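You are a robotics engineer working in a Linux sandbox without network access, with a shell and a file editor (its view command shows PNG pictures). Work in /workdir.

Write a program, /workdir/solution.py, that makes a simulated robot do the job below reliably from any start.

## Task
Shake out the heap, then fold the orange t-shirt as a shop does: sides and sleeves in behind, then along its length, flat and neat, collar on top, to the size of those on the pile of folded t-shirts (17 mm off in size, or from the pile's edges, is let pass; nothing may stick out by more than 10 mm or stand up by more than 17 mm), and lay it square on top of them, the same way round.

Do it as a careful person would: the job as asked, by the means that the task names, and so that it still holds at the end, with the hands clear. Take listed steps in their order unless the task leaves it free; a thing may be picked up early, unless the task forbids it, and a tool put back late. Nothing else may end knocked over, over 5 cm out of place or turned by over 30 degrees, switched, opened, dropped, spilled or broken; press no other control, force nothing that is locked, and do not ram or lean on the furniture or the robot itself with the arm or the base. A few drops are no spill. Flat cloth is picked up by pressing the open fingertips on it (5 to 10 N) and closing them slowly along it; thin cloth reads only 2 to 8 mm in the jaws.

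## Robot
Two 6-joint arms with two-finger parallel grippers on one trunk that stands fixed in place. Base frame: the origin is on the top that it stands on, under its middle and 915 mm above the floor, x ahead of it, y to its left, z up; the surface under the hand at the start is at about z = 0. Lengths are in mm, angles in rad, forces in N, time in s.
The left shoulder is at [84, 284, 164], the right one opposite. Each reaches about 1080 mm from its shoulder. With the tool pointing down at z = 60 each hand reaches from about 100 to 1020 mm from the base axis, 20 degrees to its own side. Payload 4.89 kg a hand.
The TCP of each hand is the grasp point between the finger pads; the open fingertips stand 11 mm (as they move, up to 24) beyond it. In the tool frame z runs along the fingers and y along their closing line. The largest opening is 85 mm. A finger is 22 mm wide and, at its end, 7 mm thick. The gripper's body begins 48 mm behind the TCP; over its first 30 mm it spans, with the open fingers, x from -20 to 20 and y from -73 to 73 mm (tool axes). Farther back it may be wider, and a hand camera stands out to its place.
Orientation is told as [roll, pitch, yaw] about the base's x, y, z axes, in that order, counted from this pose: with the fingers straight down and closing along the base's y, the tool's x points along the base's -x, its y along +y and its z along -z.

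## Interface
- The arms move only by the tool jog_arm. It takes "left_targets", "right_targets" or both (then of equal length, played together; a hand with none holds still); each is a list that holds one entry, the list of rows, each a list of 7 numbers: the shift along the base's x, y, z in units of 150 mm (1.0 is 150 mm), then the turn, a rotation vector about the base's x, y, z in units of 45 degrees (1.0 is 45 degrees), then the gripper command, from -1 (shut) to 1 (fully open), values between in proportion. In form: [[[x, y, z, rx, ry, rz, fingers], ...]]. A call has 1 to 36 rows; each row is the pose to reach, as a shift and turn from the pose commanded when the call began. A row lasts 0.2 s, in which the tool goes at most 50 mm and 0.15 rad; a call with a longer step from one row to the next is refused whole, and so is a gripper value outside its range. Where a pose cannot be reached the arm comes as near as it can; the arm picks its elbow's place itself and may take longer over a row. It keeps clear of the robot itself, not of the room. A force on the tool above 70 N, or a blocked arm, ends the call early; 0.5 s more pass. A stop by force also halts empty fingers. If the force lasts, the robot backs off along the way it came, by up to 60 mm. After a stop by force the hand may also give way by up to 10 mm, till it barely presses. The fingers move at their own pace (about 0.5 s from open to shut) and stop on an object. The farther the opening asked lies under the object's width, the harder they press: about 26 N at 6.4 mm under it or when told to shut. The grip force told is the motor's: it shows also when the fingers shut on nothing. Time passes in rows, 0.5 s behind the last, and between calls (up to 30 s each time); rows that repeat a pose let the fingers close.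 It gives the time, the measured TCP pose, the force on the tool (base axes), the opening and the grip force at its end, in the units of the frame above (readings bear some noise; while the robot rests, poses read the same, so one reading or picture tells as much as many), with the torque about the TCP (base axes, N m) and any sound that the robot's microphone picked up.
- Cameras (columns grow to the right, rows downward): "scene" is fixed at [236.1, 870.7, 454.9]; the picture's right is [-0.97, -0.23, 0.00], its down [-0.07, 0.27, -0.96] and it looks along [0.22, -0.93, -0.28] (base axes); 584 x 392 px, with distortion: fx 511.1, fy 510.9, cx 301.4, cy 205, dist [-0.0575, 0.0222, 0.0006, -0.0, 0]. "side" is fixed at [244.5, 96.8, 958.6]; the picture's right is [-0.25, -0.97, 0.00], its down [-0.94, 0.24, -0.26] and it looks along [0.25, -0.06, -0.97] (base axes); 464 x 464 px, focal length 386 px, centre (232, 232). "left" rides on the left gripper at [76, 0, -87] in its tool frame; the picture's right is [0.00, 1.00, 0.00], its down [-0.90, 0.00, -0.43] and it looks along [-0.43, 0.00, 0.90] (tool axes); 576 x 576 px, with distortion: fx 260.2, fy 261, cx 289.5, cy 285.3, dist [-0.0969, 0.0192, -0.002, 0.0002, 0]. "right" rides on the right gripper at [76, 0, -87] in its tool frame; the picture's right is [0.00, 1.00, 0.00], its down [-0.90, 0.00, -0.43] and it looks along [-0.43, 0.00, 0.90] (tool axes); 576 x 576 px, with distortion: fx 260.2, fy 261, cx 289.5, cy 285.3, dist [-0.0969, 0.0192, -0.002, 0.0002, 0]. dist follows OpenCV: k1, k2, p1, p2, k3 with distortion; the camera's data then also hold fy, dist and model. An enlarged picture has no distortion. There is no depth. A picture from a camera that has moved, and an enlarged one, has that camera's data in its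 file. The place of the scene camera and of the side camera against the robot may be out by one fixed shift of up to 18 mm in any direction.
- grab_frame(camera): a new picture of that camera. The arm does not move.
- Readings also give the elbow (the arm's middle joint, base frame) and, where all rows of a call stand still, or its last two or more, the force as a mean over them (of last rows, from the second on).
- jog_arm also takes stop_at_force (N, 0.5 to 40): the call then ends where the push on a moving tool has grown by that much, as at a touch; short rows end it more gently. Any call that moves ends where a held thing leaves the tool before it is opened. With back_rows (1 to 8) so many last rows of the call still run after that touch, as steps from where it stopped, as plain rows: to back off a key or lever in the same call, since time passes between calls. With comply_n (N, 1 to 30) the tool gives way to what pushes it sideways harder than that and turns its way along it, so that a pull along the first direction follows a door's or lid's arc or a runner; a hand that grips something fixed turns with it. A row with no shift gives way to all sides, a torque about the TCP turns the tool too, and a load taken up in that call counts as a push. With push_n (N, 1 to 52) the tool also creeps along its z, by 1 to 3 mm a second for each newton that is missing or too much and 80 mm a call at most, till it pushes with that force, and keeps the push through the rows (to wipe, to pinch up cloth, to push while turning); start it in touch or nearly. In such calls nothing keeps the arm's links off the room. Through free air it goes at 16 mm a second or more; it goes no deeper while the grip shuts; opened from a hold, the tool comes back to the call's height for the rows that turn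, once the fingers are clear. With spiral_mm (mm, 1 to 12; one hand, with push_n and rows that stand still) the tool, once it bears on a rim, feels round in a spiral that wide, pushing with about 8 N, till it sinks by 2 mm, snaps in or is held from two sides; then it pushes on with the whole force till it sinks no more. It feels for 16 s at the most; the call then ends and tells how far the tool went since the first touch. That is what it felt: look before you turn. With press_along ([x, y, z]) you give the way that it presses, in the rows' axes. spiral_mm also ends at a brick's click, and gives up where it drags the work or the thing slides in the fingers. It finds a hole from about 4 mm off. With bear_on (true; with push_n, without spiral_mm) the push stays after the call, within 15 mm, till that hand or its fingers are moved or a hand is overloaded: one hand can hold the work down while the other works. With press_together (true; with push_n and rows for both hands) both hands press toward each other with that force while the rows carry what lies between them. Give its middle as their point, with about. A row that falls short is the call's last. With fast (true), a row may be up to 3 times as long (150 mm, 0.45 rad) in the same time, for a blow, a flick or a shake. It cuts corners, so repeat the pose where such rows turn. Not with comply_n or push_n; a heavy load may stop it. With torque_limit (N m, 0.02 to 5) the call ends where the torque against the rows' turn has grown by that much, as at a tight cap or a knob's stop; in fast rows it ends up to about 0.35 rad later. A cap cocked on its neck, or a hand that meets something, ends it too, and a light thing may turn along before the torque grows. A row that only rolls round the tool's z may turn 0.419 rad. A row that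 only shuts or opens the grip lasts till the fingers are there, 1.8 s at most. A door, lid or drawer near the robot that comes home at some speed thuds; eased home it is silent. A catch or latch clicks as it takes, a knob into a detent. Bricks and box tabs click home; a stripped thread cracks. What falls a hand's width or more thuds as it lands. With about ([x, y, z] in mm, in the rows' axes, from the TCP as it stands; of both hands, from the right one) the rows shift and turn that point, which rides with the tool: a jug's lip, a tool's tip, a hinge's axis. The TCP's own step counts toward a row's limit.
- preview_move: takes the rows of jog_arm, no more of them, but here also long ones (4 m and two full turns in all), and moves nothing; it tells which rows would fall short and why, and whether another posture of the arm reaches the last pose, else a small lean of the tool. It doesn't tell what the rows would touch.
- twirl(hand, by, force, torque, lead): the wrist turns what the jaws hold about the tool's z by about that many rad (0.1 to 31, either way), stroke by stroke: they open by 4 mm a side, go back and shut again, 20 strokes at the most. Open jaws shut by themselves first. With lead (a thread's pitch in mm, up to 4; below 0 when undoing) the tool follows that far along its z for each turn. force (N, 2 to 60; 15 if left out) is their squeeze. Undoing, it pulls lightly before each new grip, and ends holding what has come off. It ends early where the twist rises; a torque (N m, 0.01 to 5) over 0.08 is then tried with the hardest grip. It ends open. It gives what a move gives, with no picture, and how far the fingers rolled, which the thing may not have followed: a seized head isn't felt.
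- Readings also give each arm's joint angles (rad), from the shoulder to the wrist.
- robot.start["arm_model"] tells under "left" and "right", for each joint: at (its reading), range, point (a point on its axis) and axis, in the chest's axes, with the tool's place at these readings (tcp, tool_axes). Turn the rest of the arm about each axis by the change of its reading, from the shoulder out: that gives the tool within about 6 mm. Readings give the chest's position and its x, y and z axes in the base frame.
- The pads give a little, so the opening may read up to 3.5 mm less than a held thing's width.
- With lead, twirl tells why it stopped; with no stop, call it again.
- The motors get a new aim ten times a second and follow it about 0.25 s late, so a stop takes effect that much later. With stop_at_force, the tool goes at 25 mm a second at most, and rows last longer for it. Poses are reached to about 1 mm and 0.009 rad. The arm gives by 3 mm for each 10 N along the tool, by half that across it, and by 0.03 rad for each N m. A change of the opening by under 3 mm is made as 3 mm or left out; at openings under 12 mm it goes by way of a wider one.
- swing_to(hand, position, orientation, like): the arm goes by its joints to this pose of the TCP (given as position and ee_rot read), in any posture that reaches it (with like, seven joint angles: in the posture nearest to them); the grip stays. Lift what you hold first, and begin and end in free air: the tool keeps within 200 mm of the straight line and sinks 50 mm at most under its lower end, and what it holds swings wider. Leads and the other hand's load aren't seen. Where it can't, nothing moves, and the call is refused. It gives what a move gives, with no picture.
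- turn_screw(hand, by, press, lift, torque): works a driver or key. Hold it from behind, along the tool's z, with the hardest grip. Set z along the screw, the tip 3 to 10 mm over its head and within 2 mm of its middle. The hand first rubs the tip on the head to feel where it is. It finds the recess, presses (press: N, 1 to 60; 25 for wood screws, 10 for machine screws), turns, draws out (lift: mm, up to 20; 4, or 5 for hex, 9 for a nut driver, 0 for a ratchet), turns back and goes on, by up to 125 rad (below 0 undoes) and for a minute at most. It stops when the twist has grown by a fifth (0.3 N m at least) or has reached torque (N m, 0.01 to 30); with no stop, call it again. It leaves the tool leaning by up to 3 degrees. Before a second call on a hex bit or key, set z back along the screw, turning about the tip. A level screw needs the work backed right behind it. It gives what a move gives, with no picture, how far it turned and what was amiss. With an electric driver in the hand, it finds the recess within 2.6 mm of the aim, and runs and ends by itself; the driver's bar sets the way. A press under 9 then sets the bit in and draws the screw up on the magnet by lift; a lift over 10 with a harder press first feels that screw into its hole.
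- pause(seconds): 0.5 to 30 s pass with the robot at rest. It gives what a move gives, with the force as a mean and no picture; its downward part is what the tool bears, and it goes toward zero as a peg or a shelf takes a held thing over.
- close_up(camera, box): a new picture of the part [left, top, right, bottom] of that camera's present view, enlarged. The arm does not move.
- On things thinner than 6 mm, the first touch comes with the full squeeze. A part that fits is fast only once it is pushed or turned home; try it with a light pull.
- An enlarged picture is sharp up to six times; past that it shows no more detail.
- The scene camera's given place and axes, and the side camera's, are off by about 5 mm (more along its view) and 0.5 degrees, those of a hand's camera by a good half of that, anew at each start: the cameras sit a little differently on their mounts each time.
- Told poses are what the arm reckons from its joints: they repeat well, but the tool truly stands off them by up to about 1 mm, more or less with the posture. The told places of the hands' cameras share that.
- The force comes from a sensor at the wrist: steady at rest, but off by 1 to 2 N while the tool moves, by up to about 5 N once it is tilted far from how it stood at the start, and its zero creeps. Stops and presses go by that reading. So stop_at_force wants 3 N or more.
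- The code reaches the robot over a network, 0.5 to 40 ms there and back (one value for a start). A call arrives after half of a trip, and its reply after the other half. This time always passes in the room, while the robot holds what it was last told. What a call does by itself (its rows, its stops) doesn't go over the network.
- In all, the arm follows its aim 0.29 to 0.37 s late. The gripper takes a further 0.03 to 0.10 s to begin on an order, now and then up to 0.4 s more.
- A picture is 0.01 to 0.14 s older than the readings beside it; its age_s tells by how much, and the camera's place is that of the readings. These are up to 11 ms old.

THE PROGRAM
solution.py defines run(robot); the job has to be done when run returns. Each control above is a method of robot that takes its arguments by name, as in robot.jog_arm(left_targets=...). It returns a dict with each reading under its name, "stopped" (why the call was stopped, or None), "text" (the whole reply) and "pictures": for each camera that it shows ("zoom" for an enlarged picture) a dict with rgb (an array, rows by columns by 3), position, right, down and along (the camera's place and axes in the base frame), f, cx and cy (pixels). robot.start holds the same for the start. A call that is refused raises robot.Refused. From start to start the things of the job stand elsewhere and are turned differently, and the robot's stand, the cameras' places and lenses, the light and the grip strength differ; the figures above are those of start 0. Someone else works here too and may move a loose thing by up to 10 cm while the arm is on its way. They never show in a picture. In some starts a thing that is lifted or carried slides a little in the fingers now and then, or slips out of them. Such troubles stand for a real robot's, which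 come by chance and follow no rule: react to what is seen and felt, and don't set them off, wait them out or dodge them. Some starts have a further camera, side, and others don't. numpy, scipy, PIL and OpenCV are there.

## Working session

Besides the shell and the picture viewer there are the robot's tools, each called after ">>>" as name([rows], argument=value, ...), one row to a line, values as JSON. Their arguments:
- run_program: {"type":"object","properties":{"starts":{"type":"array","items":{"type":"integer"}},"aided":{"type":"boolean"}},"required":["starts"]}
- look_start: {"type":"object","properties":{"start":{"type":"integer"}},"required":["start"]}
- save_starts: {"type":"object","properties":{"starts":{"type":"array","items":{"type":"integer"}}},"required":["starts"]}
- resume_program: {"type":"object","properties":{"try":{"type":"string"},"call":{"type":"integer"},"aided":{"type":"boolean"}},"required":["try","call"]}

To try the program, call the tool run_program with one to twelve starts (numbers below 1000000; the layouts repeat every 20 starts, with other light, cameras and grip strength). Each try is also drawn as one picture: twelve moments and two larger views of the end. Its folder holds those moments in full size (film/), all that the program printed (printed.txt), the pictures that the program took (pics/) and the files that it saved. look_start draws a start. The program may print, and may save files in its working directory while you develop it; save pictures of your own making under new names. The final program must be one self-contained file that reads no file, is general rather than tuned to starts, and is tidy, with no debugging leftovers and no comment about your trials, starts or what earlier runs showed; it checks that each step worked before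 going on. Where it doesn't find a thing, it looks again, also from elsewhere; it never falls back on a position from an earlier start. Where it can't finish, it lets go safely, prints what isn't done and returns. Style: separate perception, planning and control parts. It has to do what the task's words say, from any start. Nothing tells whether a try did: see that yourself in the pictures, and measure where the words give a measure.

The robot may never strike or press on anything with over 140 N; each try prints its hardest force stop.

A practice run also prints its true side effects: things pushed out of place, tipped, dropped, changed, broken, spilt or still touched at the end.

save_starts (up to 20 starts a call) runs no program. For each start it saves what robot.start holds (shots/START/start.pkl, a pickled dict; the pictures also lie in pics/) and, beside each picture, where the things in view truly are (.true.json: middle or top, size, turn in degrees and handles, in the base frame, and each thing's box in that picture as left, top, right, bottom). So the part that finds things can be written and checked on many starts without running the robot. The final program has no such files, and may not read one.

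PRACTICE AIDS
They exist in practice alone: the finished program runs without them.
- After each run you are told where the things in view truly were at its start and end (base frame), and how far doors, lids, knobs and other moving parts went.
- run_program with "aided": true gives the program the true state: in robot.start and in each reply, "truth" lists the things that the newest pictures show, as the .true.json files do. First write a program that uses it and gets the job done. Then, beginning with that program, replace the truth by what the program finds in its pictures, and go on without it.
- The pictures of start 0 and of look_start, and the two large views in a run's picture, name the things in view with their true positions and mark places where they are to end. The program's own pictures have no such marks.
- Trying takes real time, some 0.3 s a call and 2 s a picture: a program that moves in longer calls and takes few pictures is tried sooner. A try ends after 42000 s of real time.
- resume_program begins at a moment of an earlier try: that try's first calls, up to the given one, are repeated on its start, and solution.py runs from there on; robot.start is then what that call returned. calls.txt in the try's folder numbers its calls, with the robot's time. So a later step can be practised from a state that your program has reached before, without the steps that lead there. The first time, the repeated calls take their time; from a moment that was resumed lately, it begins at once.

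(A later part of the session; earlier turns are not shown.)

View /tmp/all_side.png

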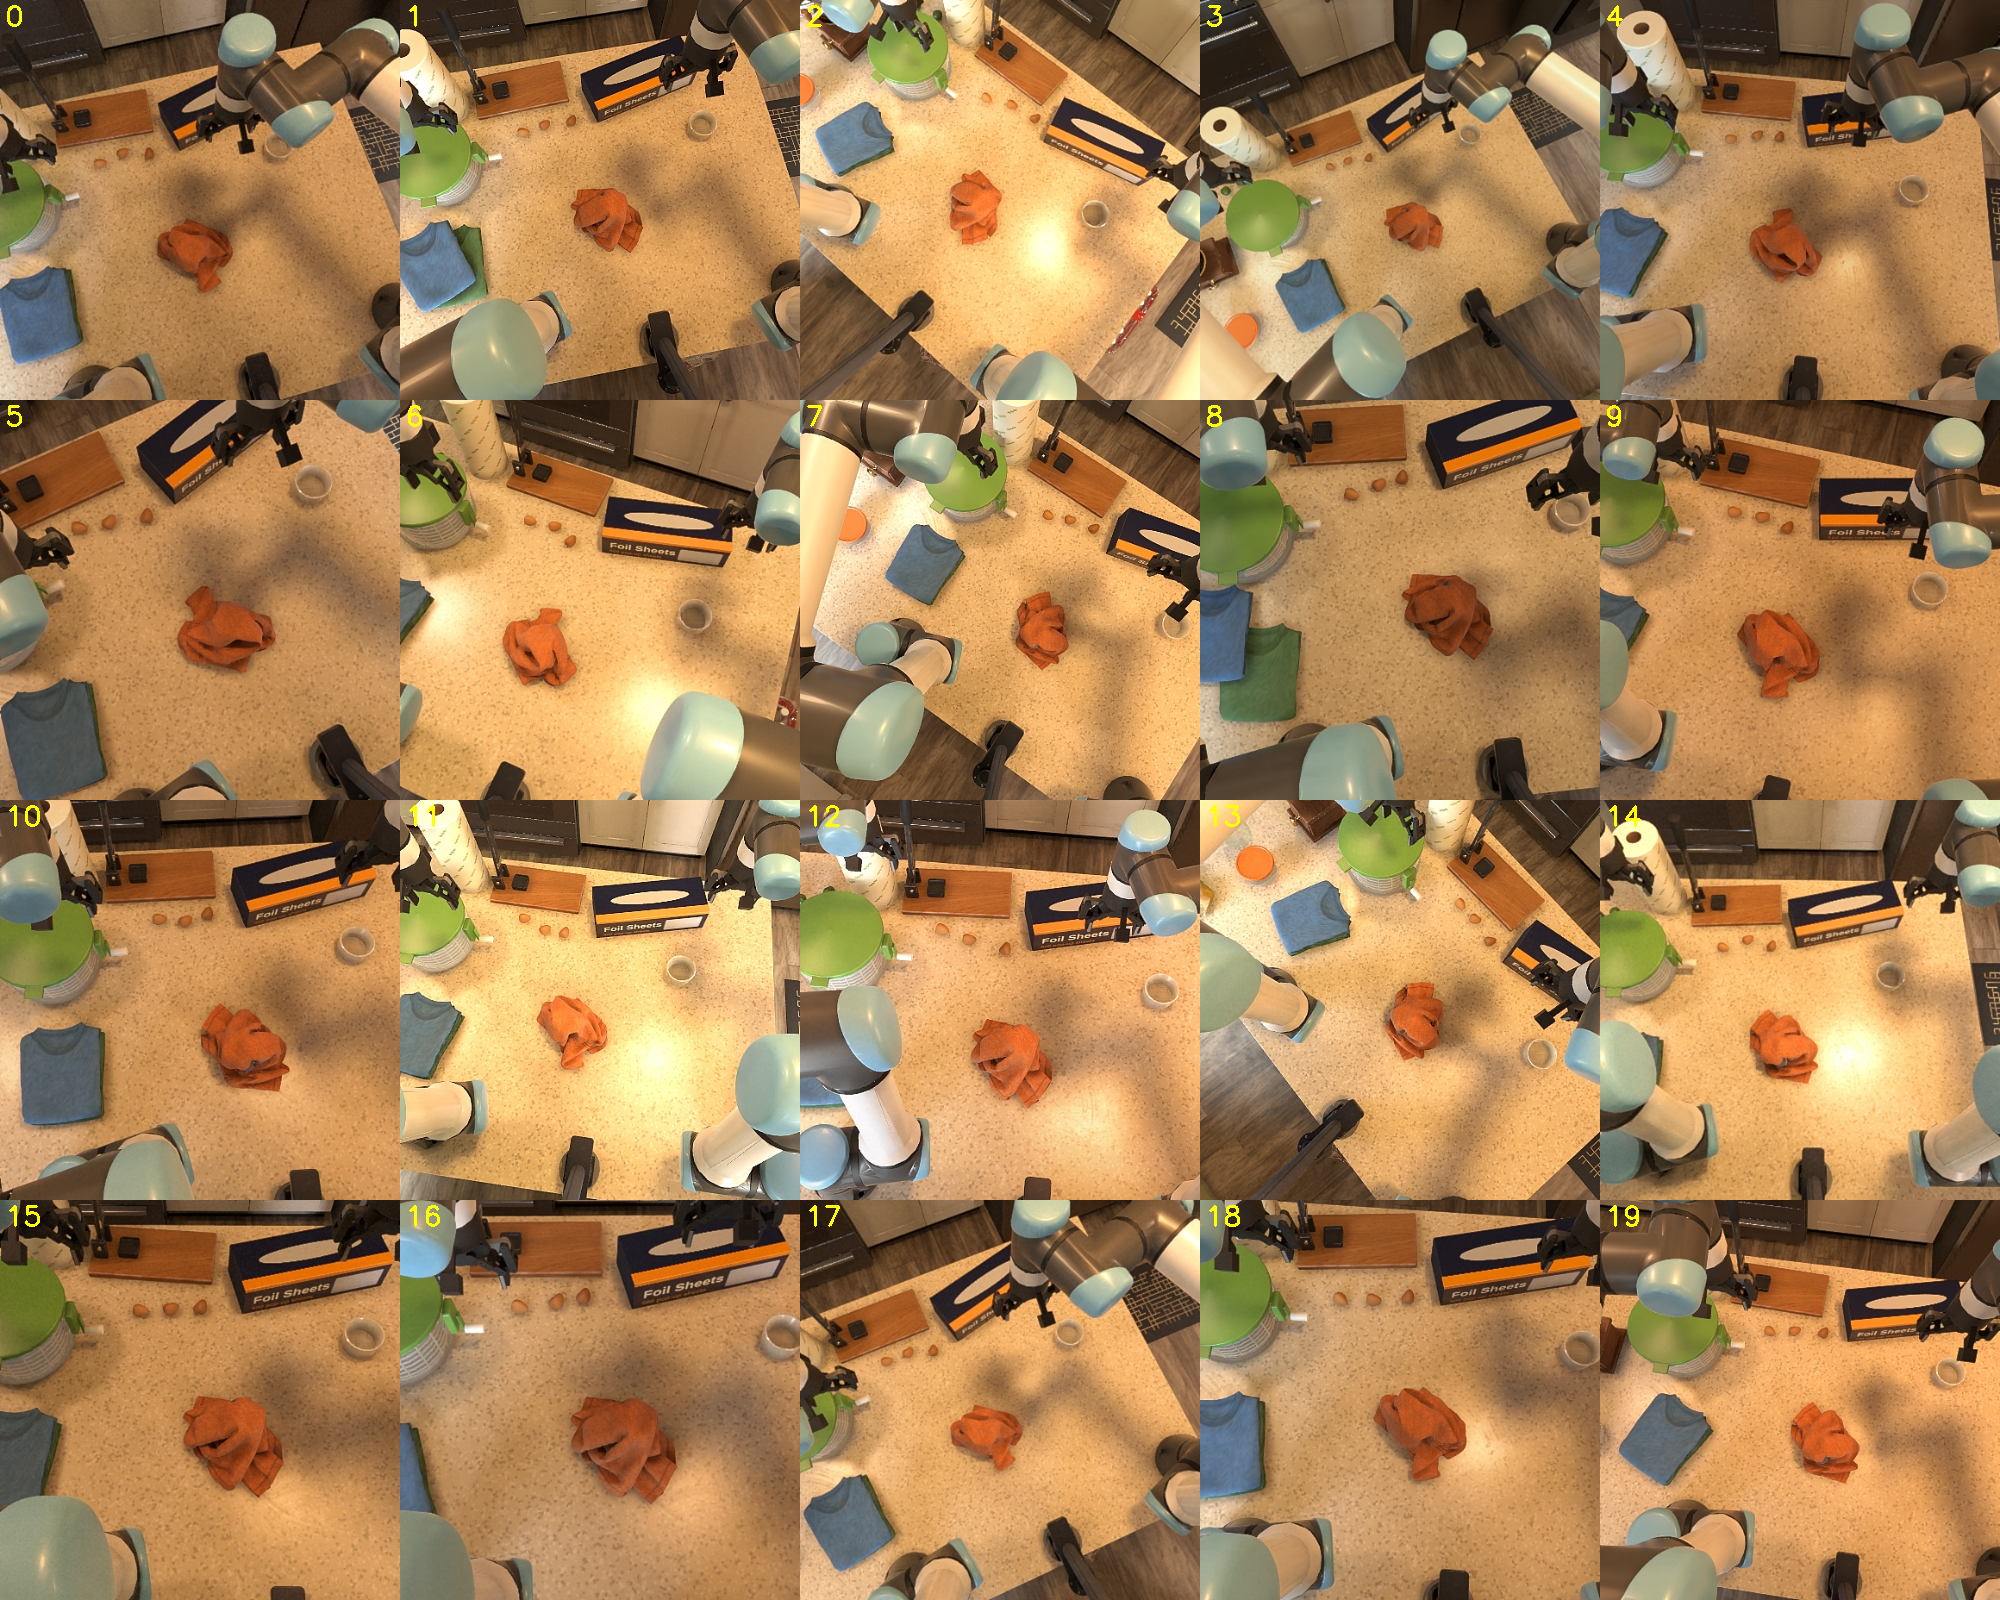

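```bash
mkdir -p /workdir/dev && cd /workdir
cat > dev/lib0.py <<'E'
import numpy as np, cv2, time, os, pickle
from scipy.spatial.transform import Rotation as Rot

DOWN = np.diag([-1.0, 1.0, -1.0])
HANDS = ("left", "right")

def rot_of(rpy):
    return Rot.from_euler("xyz", rpy).as_matrix() @ DOWN

def rpy_of(R):
    return Rot.from_matrix(R @ DOWN.T).as_euler("xyz")

def rz(a): return Rot.from_rotvec([0, 0, a]).as_matrix()
def ry(a): return Rot.from_rotvec([0, a, 0]).as_matrix()
def rx(a): return Rot.from_rotvec([a, 0, 0]).as_matrix()
D = np.radians

class Arms:
    def __init__(s, robot):
        s.robot = robot
        s.last = robot.start
        s.grip = {h: (1.0 if robot.start[h + "_width"] > 80 else (-1.0 if robot.start[h + "_grasp_force"] > 5 else robot.start[h + "_width"] / 42.5 - 1)) for h in HANDS}
        s.p, s.R = {}, {}
        s.sync()
        s.t0 = time.time()
    def sync(s, hands=HANDS):
        for h in hands:
            s.p[h] = np.array(s.last[h + "_position"], float)
            s.R[h] = rot_of(s.last[h + "_ee_rot"])
    def say(s, tag=""):
        r = s.last
        print(f"[{tag}] t={r['clock']:.1f} real={time.time()-s.t0:.0f} stopped={r['stopped']}")
        for h in HANDS:
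            print("   ", h, r[h + "_position"], r[h + "_ee_rot"], "F", r[h + "_ft_force"], "w", r[h + "_width"], "g", r[h + "_grasp_force"], "cmd", np.round(s.p[h], 1))
    def play(s, paths, **kw):
        n = len(next(iter(paths.values())))
        for a in range(0, n, 36):
            args = {}
            for h, path in paths.items():
                rows = []
                for p, R, g in path[a:a + 36]:
                    rv = Rot.from_matrix(R @ s.R[h].T).as_rotvec()
                    rows.append([*((np.array(p) - s.p[h]) / 150).tolist(), *(rv / (np.pi / 4)).tolist(), float(g)])
                args[h + "_targets"] = [rows]
            s.last = s.robot.jog_arm(**args, **kw)
            for h, path in paths.items():
                p, R, g = path[a:a + 36][-1]
                s.p[h], s.R[h], s.grip[h] = np.array(p, float), R, g
            if s.last["stopped"] or "push_n" in kw:
                s.sync(paths.keys())
                if s.last["stopped"]:
                    break
        return s.last
    def lines(s, goals, step=45.0, turn=0.14, start=None, n=None):
        st = start or {h: (s.p[h], s.R[h], s.grip[h]) for h in goals}
        gg = {}
        m = 1
        for h, g in goals.items():
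            p = np.array(g[0], float) if g[0] is not None else st[h][0]
            R = g[1] if len(g) > 1 and g[1] is not None else st[h][1]
            f = g[2] if len(g) > 2 and g[2] is not None else st[h][2]
            rv = Rot.from_matrix(R @ st[h][1].T).as_rotvec()
            m = max(m, int(np.ceil(np.linalg.norm(p - st[h][0]) / step)), int(np.ceil(np.linalg.norm(rv) / turn)))
            gg[h] = (p, rv, f)
        n = n or m
        return {h: [(st[h][0] + (p - st[h][0]) * k / n, Rot.from_rotvec(rv * k / n).as_matrix() @ st[h][1], f) for k in range(1, n + 1)] for h, (p, rv, f) in gg.items()}
    def route(s, legs, step=45.0):
        hands = set().union(*[set(k for k in l if k in HANDS) for l in legs])
        cur = {h: (s.p[h], s.R[h], s.grip[h]) for h in hands}
        out = {h: [] for h in hands}
        for l in legs:
            seg = s.lines({h: l.get(h, (None,)) for h in hands}, step=l.get("step", step), turn=l.get("turn", 0.14), start=cur, n=l.get("n"))
            for h in hands:
                out[h] += seg[h]
                cur[h] = seg[h][-1]
        return out
    def go(s, *legs, step=45.0, **kw):
        return s.play(s.route(legs, step), **kw)
    def pics(s, *cams):
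        out = {}
        for c in cams:
            r = s.robot.grab_frame(camera=c)
            out[c] = r["pictures"][c]
            if "truth" in r: s.truth = r["truth"]
        return out
    def shirt(s):
        t = s.truth
        t = t["things"] if isinstance(t, dict) else t
        return next((o for o in t if o["name"] == "orange t-shirt"), None)
E
cat > dev/e1.py <<'E'
def run(robot):
    A = Arms(robot)
    print(os.getcwd(), os.listdir("."), os.cpu_count())
    print(robot.start.get("truth"))
    A.go({"right": ([350, 70, 220], DOWN), "left": ([450, 400, 400], DOWN)})
    A.say("above"); print(A.last["text"]); print(A.last.keys(), A.last["pictures"].keys())
    A.go({"right": ([350, 70, 50], DOWN)}, step=25)
    A.say("down")
    A.go({"right": (None, None, -1), "n": 5})
    A.say("shut")
    A.go({"right": ([350, 0, 650], DOWN)})
    A.say("up"); print(A.last["text"])
    A.pics("scene", "side", "left", "right"); print(A.shirt())
    A.say("pics")
    A.go({"left": ([350, 450, 300], rx(D(-65)) @ rz(D(90)) @ DOWN)})
    A.say("left look")
    A.pics("scene", "side", "left", "right"); print(A.shirt())
E
cat dev/lib0.py dev/e1.py > solution.py
```

```text
(no output)
```

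>>> run_program(starts=[0], aided=true)

```text
start 0: the program ran to its end; ended at 15 s after 13 calls; force stops 0; side effects: child tee is still touched; picture: runs/002_start0/film.png
truly, at the start (base frame, mm): orange t-shirt middle [358.0, 80.0, 35.0], its own corners (two of the hem, then the upper outer ends) [[402.0, 73.0, 1.0], [352.0, 53.0, 2.0], [242.0, 70.0, 1.0], [398.0, 138.0, 1.0]], the middle of its top edge [329.0, 81.0, 56.0], 18% lying open; salad spinner lid middle [578.0, 530.0, 148.0], turned to -0.0 degrees (shut 0.0, open 100.0); salad spinner crank middle [580.0, 375.0, 69.0], turned to -0.0 degrees (shut 0.0, open 360.0); nutcracker lever middle [832.0, 358.0, 245.0], turned to 85.0 degrees (shut 0.0, open 85.0); salad spinner basket middle [580.0, 530.0, 63.0], turned to 0.0 degrees (shut 0.0, open 90.0); salad spinner middle [580.0, 522.0, 70.0], turned -90.0 degrees; paper towel roll middle [792.0, 495.0, 140.0], turned -3.0 degrees; walnut middle [680.0, 289.0, 14.0], turned -80.0 degrees; sealed box of foil sheets middle [765.0, -100.0, 45.0], turned -76.0 degrees; ramekin middle [592.0, -240.0, 23.0], turned -102.0 degrees; walnut middle [697.0, 217.0, 14.0], turned -59.0 degrees; walnut middle [674.0, 141.0, 14.0], turned 8.0 degrees; nutcracker middle [825.0, 255.0, 37.0], turned -4.0 degrees; folded blue t-shirt middle [299.0, 514.0, 31.0], turned -85.0 degrees; folded green t-shirt middle [304.0, 513.0, 10.0], turned -86.0 degrees
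truly, at the end (base frame, mm): orange t-shirt middle [353.0, 6.0, 563.0], its own corners (two of the hem, then the upper outer ends) [[368.0, -39.0, 419.0], [337.0, -18.0, 552.0], [254.0, 32.0, 539.0], [375.0, 60.0, 440.0]], the middle of its top edge [310.0, 15.0, 622.0], 14% lying open; folded blue t-shirt middle [299.0, 514.0, 31.0], turned -85.0 degrees; salad spinner lid middle [578.0, 530.0, 148.0], turned to -0.0 degrees (shut 0.0, open 100.0); folded green t-shirt middle [304.0, 513.0, 10.0], turned -86.0 degrees; salad spinner crank middle [580.0, 375.0, 69.0], turned to -0.0 degrees (shut 0.0, open 360.0); salad spinner basket middle [580.0, 530.0, 63.0], turned to 0.0 degrees (shut 0.0, open 90.0); salad spinner middle [580.0, 522.0, 70.0], turned -90.0 degrees; lid middle [265.0, 760.0, 56.0], turned -90.0 degrees; snap lid tub middle [265.0, 760.0, 29.0], turned -90.0 degrees
truly, parts that move: salad spinner lid turns from 0 (shut) to 100 (open) degrees: -0 at the start, -0 to -0 on the way, -0 at the end; salad spinner crank turns from 0 (shut) to 360 (open) degrees: -0 at the start, -0 to -0 on the way, -0 at the end; nutcracker lever turns from 0 (shut) to 85 (open) degrees: 85 at the start, 85 to 85 on the way, 85 at the end; salad spinner basket turns from 0 (shut) to 90 (open) degrees: 0 at the start, 0 to 0 on the way, 0 at the end; hand coffee mill crank turns from 0 (shut) to 360 (open) degrees: 0 at the start, 0 to 0 on the way, 0 at the end
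 real=92 stopped=None
    left [450.1, 399.8, 400.0] [-0.002, 0.0, 0.0] F [0.1, -0.6, 0.2] w 85.2 g 0.0 cmd [450. 400. 400.]
    right [349.9, 70.4, 50.6] [0.003, -0.002, 0.0] F [-0.2, 0.5, 1.6] w 10.8 g 23.8 cmd [350.  70.  50.]
[up] t=11.3 real=157 stopped=None
    left [450.1, 399.8, 400.0] [0.0, 0.0, 0.0] F [0.3, -0.5, 0.0] w 85.2 g 0.1 cmd [450. 400. 400.]
    right [348.9, 0.6, 638.4] [0.0, 0.002, 0.002] F [0.0, 0.3, -0.1] w 10.8 g 23.0 cmd [350.   0. 650.]
clock: 11.3
left_position: [450.1, 399.8, 400.0]
left_ee_rot: [0.0, 0.0, 0.0]
left_ft_force: [0.3, -0.5, 0.0]
left_torque: [0.08, 0.07, 0.03]
left_width: 85.2
left_grasp_force: 0.1
left_joint angles: [-0.298, -0.284, 0.0, 1.676, 1.391, 1.571, -0.298]
left_elbow: [-52.0, 378.0, 571.8]
right_position: [348.9, 0.6, 638.4]
right_ee_rot: [0.0, 0.002, 0.002]
right_ft_force: [0.0, 0.3, -0.1]
right_torque: [-0.04, 0.0, 0.0]
right_width: 10.8
right_grasp_force: 23.0
right_joint angles: [0.703, 0.492, 0.0, 0.019, 0.511, 1.571, 0.702]
right_elbow: [209.1, -284.9, 538.9]
right hand out of reach, approached as far as the arm can: row 14 (row 14: joint 3 at its end (1 is at the shoulder); short by 12.0 mm and 0.0 rad)
right joints allow a turn about the tool's z of: [2.269, -3.665]
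chest position: [0.1, -0.1, 164.0]
chest axes: [[1.0, 0.0, 0.0], [0.0, 1.0, 0.0], [0.0, 0.0, 1.0]]
{'name': 'orange t-shirt', 'centre': [352.0, 6.0, 563.0], 'corners': [[429.0, -56.0, 464.0], [403.0, 71.0, 441.0], [254.0, 39.0, 552.0], [305.0, -60.0, 516.0]], 'top_z': 661.0, 'own_corners': [[368.0, -42.0, 419.0], [337.0, -18.0, 552.0], [252.0, 31.0, 540.0], [377.0, 60.0, 440.0]], 'lies_open': 0.14, 'neck': [309.0, 15.0, 622.0]}
[pics] t=11.3 real=163 stopped=None
    left [450.1, 399.8, 400.0] [0.0, 0.0, 0.0] F [0.3, -0.5, 0.0] w 85.2 g 0.1 cmd [450. 400. 400.]
    right [348.9, 0.6, 638.4] [0.0, 0.002, 0.002] F [0.0, 0.3, -0.1] w 10.8 g 23.0 cmd [350.   0. 650.]
[left look] t=14.8 real=227 stopped=None
    left [349.7, 449.7, 300.4] [0.0, 1.138, 1.574] F [-2.3, -1.3, 2.6] w 85.2 g 0.0 cmd [350. 450. 300.]
    right [349.3, 0.9, 638.4] [0.0, 0.0, 0.002] F [-0.2, 0.4, 0.1] w 10.8 g 23.0 cmd [350.   0. 650.]
{'name': 'orange t-shirt', 'centre': [353.0, 6.0, 563.0], 'corners': [[428.0, -55.0, 464.0], [401.0, 72.0, 440.0], [255.0, 39.0, 564.0], [306.0, -59.0, 516.0]], 'top_z': 661.0, 'own_corners': [[368.0, -39.0, 419.0], [337.0, -18.0, 552.0], [254.0, 32.0, 539.0], [375.0, 60.0, 440.0]], 'lies_open': 0.14, 'neck': [310.0, 15.0, 622.0]}
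```

```bash
cd /workdir; ls -R runs | head -80; cat runs/002_start0/calls.txt; head -c 3500 runs/002_start0/printed.txt | cut -c1-600
```

```text
runs:
002_start0

runs/002_start0:
calls.txt
film
film.png
pics
printed.txt
solution.py

runs/002_start0/film:
00_0s.png
01_0s.png
02_8s.png
03_8s.png
04_8s.png
05_11s.png
06_11s.png
07_15s.png
08_15s.png
09_15s.png
10_15s.png
11_15s.png

runs/002_start0/pics:
000_left.json
000_left.png
000_right.json
000_right.png
000_scene.json
000_scene.png
000_side.json
000_side.png
006_scene.json
006_scene.png
007_side.json
007_side.png
008_left.json
008_left.png
009_right.json
009_right.png
011_scene.json
011_scene.png
012_side.json
012_side.png
013_left.json
013_left.png
014_right.json
014_right.png
1 2.1 s jog_arm
2 4.2 s jog_arm
3 7.7 s jog_arm
4 11.3 s jog_arm
5 11.3 s grab_frame
6 11.3 s grab_frame
7 11.3 s grab_frame
8 11.4 s grab_frame
9 14.8 s jog_arm
10 14.8 s grab_frame
11 14.9 s grab_frame
12 14.9 s grab_frame
13 14.9 s grab_frame
/workdir/runs/002_start0 ['.link', 'solution.py', 'printed.txt', 'pics'] 2
[{'name': 'orange t-shirt', 'centre': [358.0, 80.0, 35.0], 'corners': [[451.0, 79.0, 7.0], [367.0, 184.0, 7.0], [238.0, 74.0, 11.0], [330.0, -26.0, 2.0]], 'top_z': 117.0, 'own_corners': [[402.0, 73.0, 1.0], [352.0, 53.0, 2.0], [242.0, 70.0, 1.0], [398.0, 138.0, 1.0]], 'lies_open': 0.18, 'neck': [329.0, 81.0, 56.0]}, {'name': 'salad spinner lid', 'centre': [578.0, 530.0, 148.0], 'handles': [[445.0, 530.0, 147.0]], 'moves': 'turns', 'axis': [0.0, 1.0, 0.0], 'pivot': [704.0, 530.0, 144.0], 'now': -0.0, 'shut_open': [0.0, 100.0]}, {'name': 'salad spinner crank', 'centre': [580.0, 375.0, 69.0], 'ha
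[above] t=2.1 real=4 stopped=None
    left [449.6, 400.0, 400.2] [-0.002, -0.002, 0.0] F [0.3, -0.5, 0.1] w 85.2 g 0.1 cmd [450. 400. 400.]
    right [349.5, 70.1, 219.6] [0.0, -0.002, -0.002] F [0.1, 0.6, 0.0] w 85.2 g 0.0 cmd [350.  70. 220.]
clock: 2.1
left_position: [449.6, 400.0, 400.2]
left_ee_rot: [-0.002, -0.002, 0.0]
left_ft_force: [0.3, -0.5, 0.1]
left_torque: [0.1, 0.08, 0.04]
left_width: 85.2
left_grasp_force: 0.1
left_joint angles: [-0.3, -0.286, 0.0, 1.677, 1.391, 1.569, -0.3]
left_elbow: [-52.9, 377.9, 572.0]
right_position: [349.5, 70.1, 219.6]
right_ee_rot: [0.0, -0.002, -0.002]
right_ft_force: [0.1, 0.6, 0.0]
right_torque: [-0.07, 0.0, 0.01]
right_width: 85.2
right_grasp_force: 0.0
right_joint angles: [0.799, 0.188, 0.0, 1.693, 1.883, 1.571, 0.801]
right_elbow: [111.0, -357.9, 581.0]
left joints allow a turn about the tool's z of: [2.618, -3.
```

View /workdir/runs/002_start0/film.png

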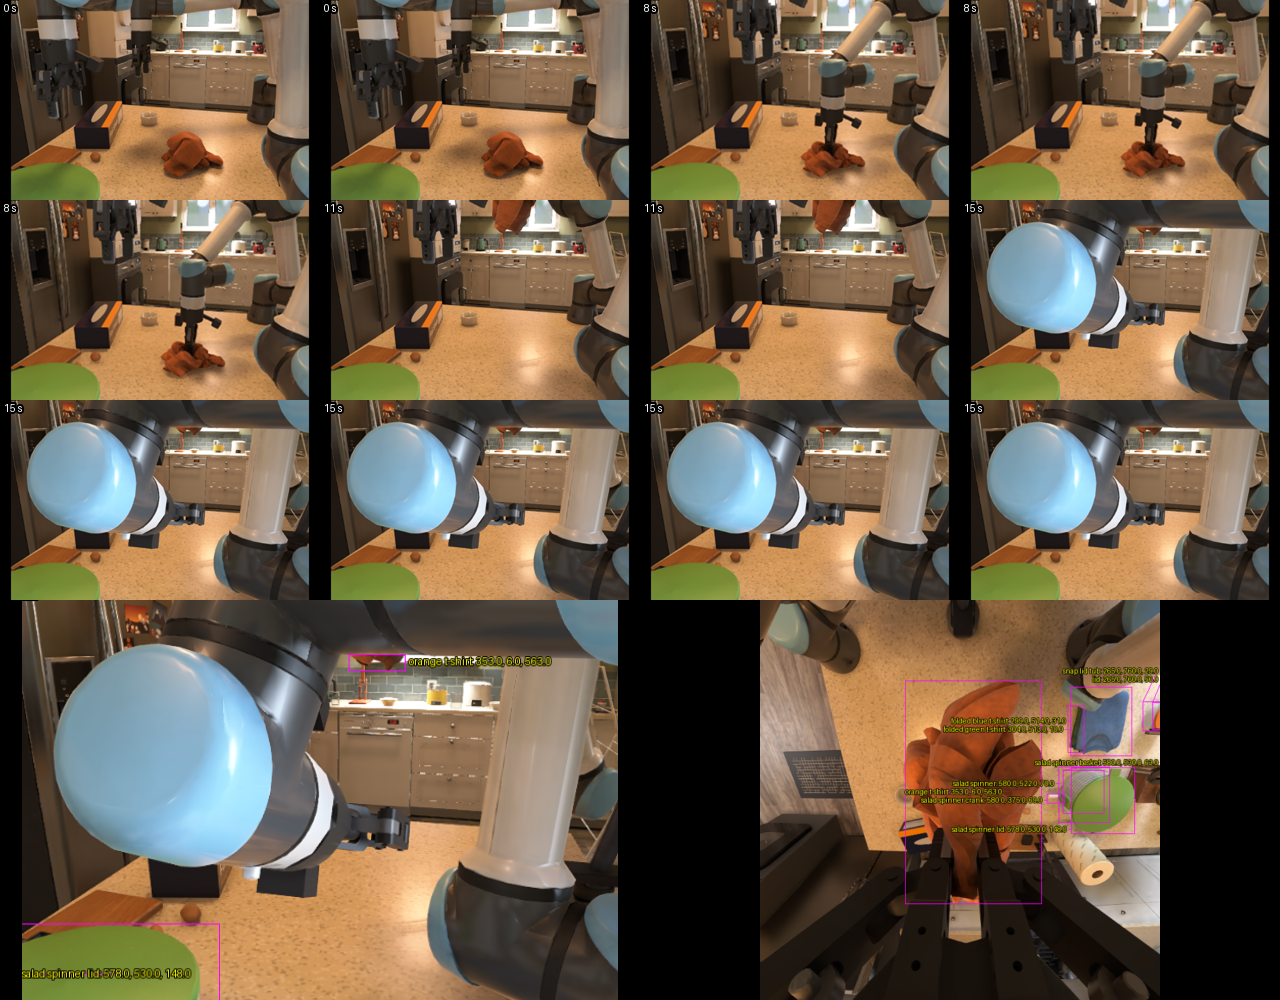

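```bash
cd /workdir && cat > dev/mont.py <<'E'
import sys,cv2,numpy as np,glob,os
# usage: mont.py out.png cols size files...
out,cols,size=sys.argv[1],int(sys.argv[2]),int(sys.argv[3])
ims=[]
for f in sys.argv[4:]:
    im=cv2.imread(f)
    if im is None: continue
    s=size/max(im.shape[:2]); im=cv2.resize(im,None,fx=s,fy=s,interpolation=cv2.INTER_AREA if s<1 else cv2.INTER_CUBIC)
    cv2.putText(im,os.path.basename(f)[:-4],(4,16),0,0.5,(0,0,0),3);cv2.putText(im,os.path.basename(f)[:-4],(4,16),0,0.5,(0,255,255),1)
    ims.append(im)
H=max(i.shape[0] for i in ims);W=max(i.shape[1] for i in ims)
ims=[cv2.copyMakeBorder(i,0,H-i.shape[0],0,W-i.shape[1],0) for i in ims]
cols=min(cols,len(ims))
while len(ims)%cols: ims.append(np.zeros_like(ims[0]))
cv2.imwrite(out,np.vstack([np.hstack(ims[r:r+cols]) for r in range(0,len(ims),cols)]))
E
python3 dev/mont.py /tmp/m.png 3 520 runs/002_start0/pics/01[234]*.png
```

```text
(no output)
```

View /tmp/m.png

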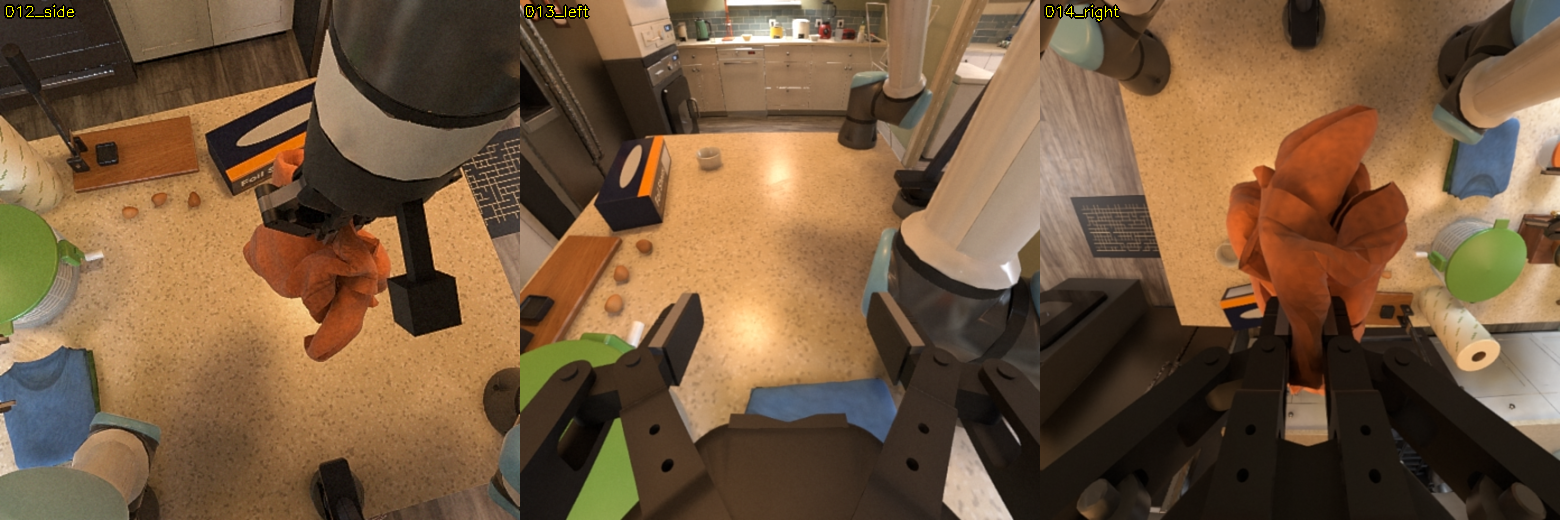

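```bash
cd /workdir && cat >> dev/lib0.py <<'E'

def pose(az=0.0, tilt=0.0, roll=0.0):
    return rz(D(az)) @ ry(-D(tilt)) @ rz(D(roll)) @ DOWN

def project(pic, P):
    d = np.asarray(P, float) - np.asarray(pic["position"], float)
    z = d @ np.asarray(pic["along"], float)
    zz = np.where(z > 1, z, 1.0)
    x, y = d @ np.asarray(pic["right"], float) / zz, d @ np.asarray(pic["down"], float) / zz
    bad = z <= 1
    if pic.get("dist") is not None:
        k1, k2, p1, p2, k3 = pic["dist"]
        r2 = x * x + y * y
        bad = bad | (r2 > 3.5)
        k = 1 + r2 * (k1 + r2 * (k2 + r2 * k3))
        x, y = x * k + 2 * p1 * x * y + p2 * (r2 + 2 * x * x), y * k + p1 * (r2 + 2 * y * y) + 2 * p2 * x * y
    u, v = pic["f"] * x + pic["cx"], pic.get("fy", pic["f"]) * y + pic["cy"]
    return np.stack([np.where(bad, -1e4, u), np.where(bad, -1e4, v)], -1)

def ortho(pic, z=3.0, x0=750, y0=500, nx=700, ny=1000, res=1.0):
    X, Y = np.meshgrid(x0 - res * np.arange(nx), y0 - res * np.arange(ny), indexing="ij")
    uv = project(pic, np.stack([X, Y, np.full_like(X, z)], -1)).astype(np.float32)
    return cv2.remap(np.ascontiguousarray(pic["rgb"]), uv[..., 0], uv[..., 1], cv2.INTER_LINEAR)

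def load_pic(path):
    import json
    p = json.load(open(path[:-4] + ".json"))
    p["rgb"] = cv2.imread(path)[:, :, ::-1].copy()
    return p
E
cat > /tmp/col.py <<'E'
import sys; sys.path.insert(0,'/workdir/dev')
from lib0 import *
for i in range(20):
    s=pickle.load(open(f'/workdir/shots/{i}/start.pkl','rb'))
    o=''
    for c in ('left','right'):
        p=s['pictures'][c]; im=p['rgb'].astype(float)
        for P in ([380,80,80],[520,60,0],[500,-100,0]):
            u,v=project(p,P).astype(int)
            if 5<u<570 and 5<v<570:
                m=np.median(im[v-5:v+5,u-5:u+5].reshape(-1,3),0)
                o+=f' {m.astype(int)} {m[1]/m[0]:.2f} {m[2]/m[0]:.2f}|'
        o+=' || '
    print(i,o)
E
python3 /tmp/col.py; python3 dev/mont.py /tmp/m.png 5 380 shots/{0,2,3,6,8,11,12,14,16,19}/pics/000_right.png
```

```text
0  [122  86  55] 0.70 0.45| ||  [104  43  15] 0.42 0.15| [117  83  52] 0.71 0.44| [229 166 100] 0.72 0.44| || 
1  [209 155  90] 0.74 0.43| ||  [208  94  35] 0.45 0.17| [194 141  84] 0.73 0.43| [198 146  90] 0.74 0.45| || 
2  [233 192 125] 0.82 0.54| ||  [255 223 141] 0.87 0.55| [255 225 146] 0.88 0.57| || 
3  [180 135  84] 0.75 0.47| ||  [151 111  69] 0.74 0.46| [170 133  89] 0.78 0.52| || 
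4  [140  99  63] 0.71 0.45| ||  [186  84  35] 0.45 0.19| [152 110  71] 0.72 0.47| [248 184 115] 0.74 0.46| || 
5  [132  59  28] 0.45 0.21| [148 106  68] 0.72 0.46| [179 131  84] 0.73 0.47| ||  [141  66  31] 0.47 0.22| [156 115  75] 0.74 0.48| [225 168 108] 0.75 0.48| || 
6  [153  73  35] 0.48 0.23| [237 198 128] 0.84 0.54| [236 192 123] 0.81 0.52| ||  [255 227 151] 0.89 0.59| [255 214 135] 0.84 0.53| || 
7  [176 139  92] 0.79 0.52| ||  [140  57  18] 0.41 0.13| [176 129  80] 0.73 0.45| [254 204 135] 0.80 0.53| || 
8  [193 143  86] 0.74 0.45| ||  [149  67  27] 0.45 0.18| [194 143  85] 0.74 0.44| [222 170 108] 0.76 0.49| || 
9  [217 156  90] 0.72 0.41| ||  [178  83  35] 0.47 0.20| [237 176 105] 0.74 0.44| [184 137  86] 0.74 0.47| || 
10  [205  97  42] 0.47 0.20| [227 166  98] 0.73 0.43| ||  [164  68  21] 0.41 0.13| [210 151  90] 0.72 0.43| [205 148  92] 0.72 0.45| || 
11  [253 119  46] 0.47 0.18| [254 201 128] 0.79 0.50| ||  [255 204 132] 0.80 0.52| [254 207 137] 0.81 0.54| || 
12  [193 139  86] 0.72 0.45| ||  [255 119  49] 0.47 0.19| [219 155  97] 0.71 0.44| [253 184 118] 0.73 0.47| || 
13  [136 100  61] 0.73 0.45| ||  [197  83  25] 0.42 0.13| [172 125  76] 0.73 0.44| [255 243 159] 0.95 0.63| || 
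14  [249 186 117] 0.75 0.47| ||  [254 184 109] 0.72 0.43| [255 194 119] 0.76 0.47| || 
15  [197  90  34] 0.46 0.17| [224 166 101] 0.74 0.45| [197 149  97] 0.76 0.49| ||  [216  99  38] 0.46 0.18| [214 158  98] 0.74 0.46| [191 141  88] 0.74 0.46| || 
16  [161  75  31] 0.47 0.19| [132  97  64] 0.73 0.48| ||  [162  75  32] 0.46 0.20| [124  96  66] 0.77 0.54| [216 166 111] 0.77 0.51| || 
17  [250 119  46] 0.48 0.18| [208 151  85] 0.73 0.41| ||  [189  85  35] 0.45 0.19| [199 145  86] 0.73 0.43| [236 175 108] 0.74 0.46| || 
18  [207  94  38] 0.45 0.18| [221 159  94] 0.72 0.43| [163 124  88] 0.76 0.54| ||  [255 202 126] 0.79 0.49| [181 137  95] 0.76 0.52| || 
19  [132  58  27] 0.44 0.20| [206 149  86] 0.72 0.42| [160 117  74] 0.73 0.46| ||  [189  79  27] 0.42 0.14| [252 184 112] 0.73 0.44| [205 147  90] 0.72 0.44| || 
```

View /tmp/m.png

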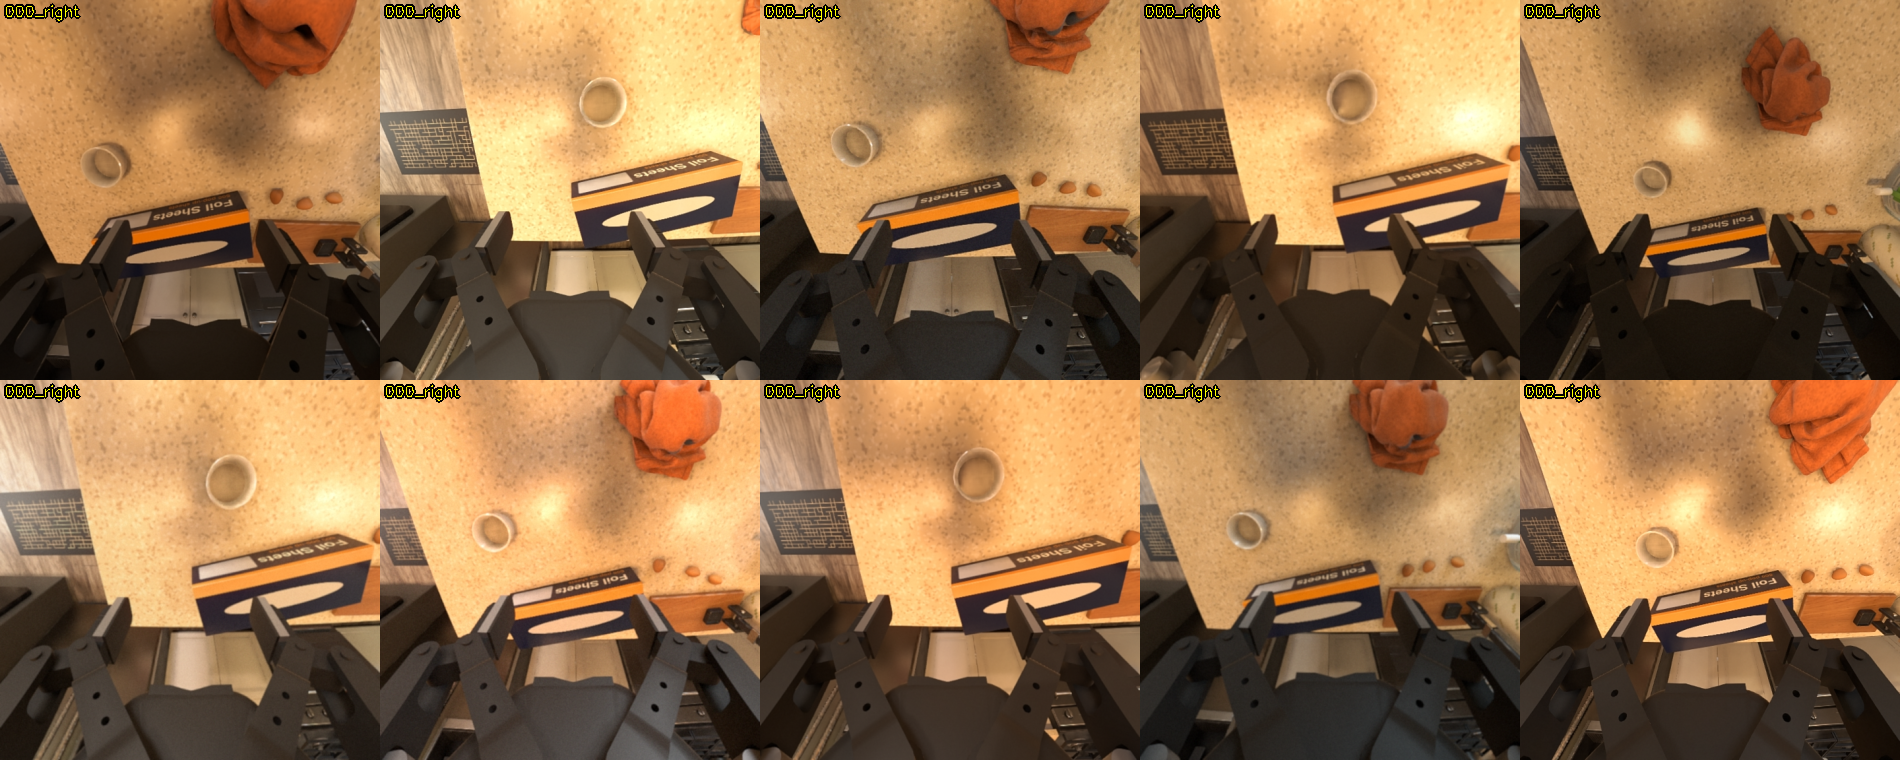

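```bash
cd /workdir && cat > dev/e2.py <<'E'
def G(w): return w / 42.5 - 1
def run(robot):
    A = Arms(robot)
    print("wall", time.time())
    A.go({"right": ([380, -200, 500], DOWN), "left": ([380, 250, 500], DOWN)}, step=130, fast=True)
    A.say("look"); A.pics("left", "right")
    A.go({"left": ([400, 500, 330], DOWN), "right": ([330, -250, 100], DOWN)})
    A.say("pile"); A.pics("left")
    robot.close_up(camera="left", box=[130, 20, 450, 340])
    for w in (85, 60, 45, 30, 15, 0):
        A.go({"right": ([330, -250, 32], DOWN, G(w))}, {"right": (None,), "n": 2})
        A.say(f"w{w}")
        A.go({"right": ([330, -250, 2], DOWN)}, step=2, stop_at_force=5)
        A.say(f"touch{w}")
        A.go({"right": (None,), "n": 2})
        A.say(f"still{w}")
        A.go({"right": (A.p["right"] - [0, 0, 2],), "n": 1}, {"right": (None,), "n": 2})
        A.say(f"2 deeper{w}")
    A.go({"right": ([330, -250, 200], DOWN)})
    print("wall", time.time())
E
cat dev/lib0.py dev/e2.py > solution.py
```

```text
(no output)
```

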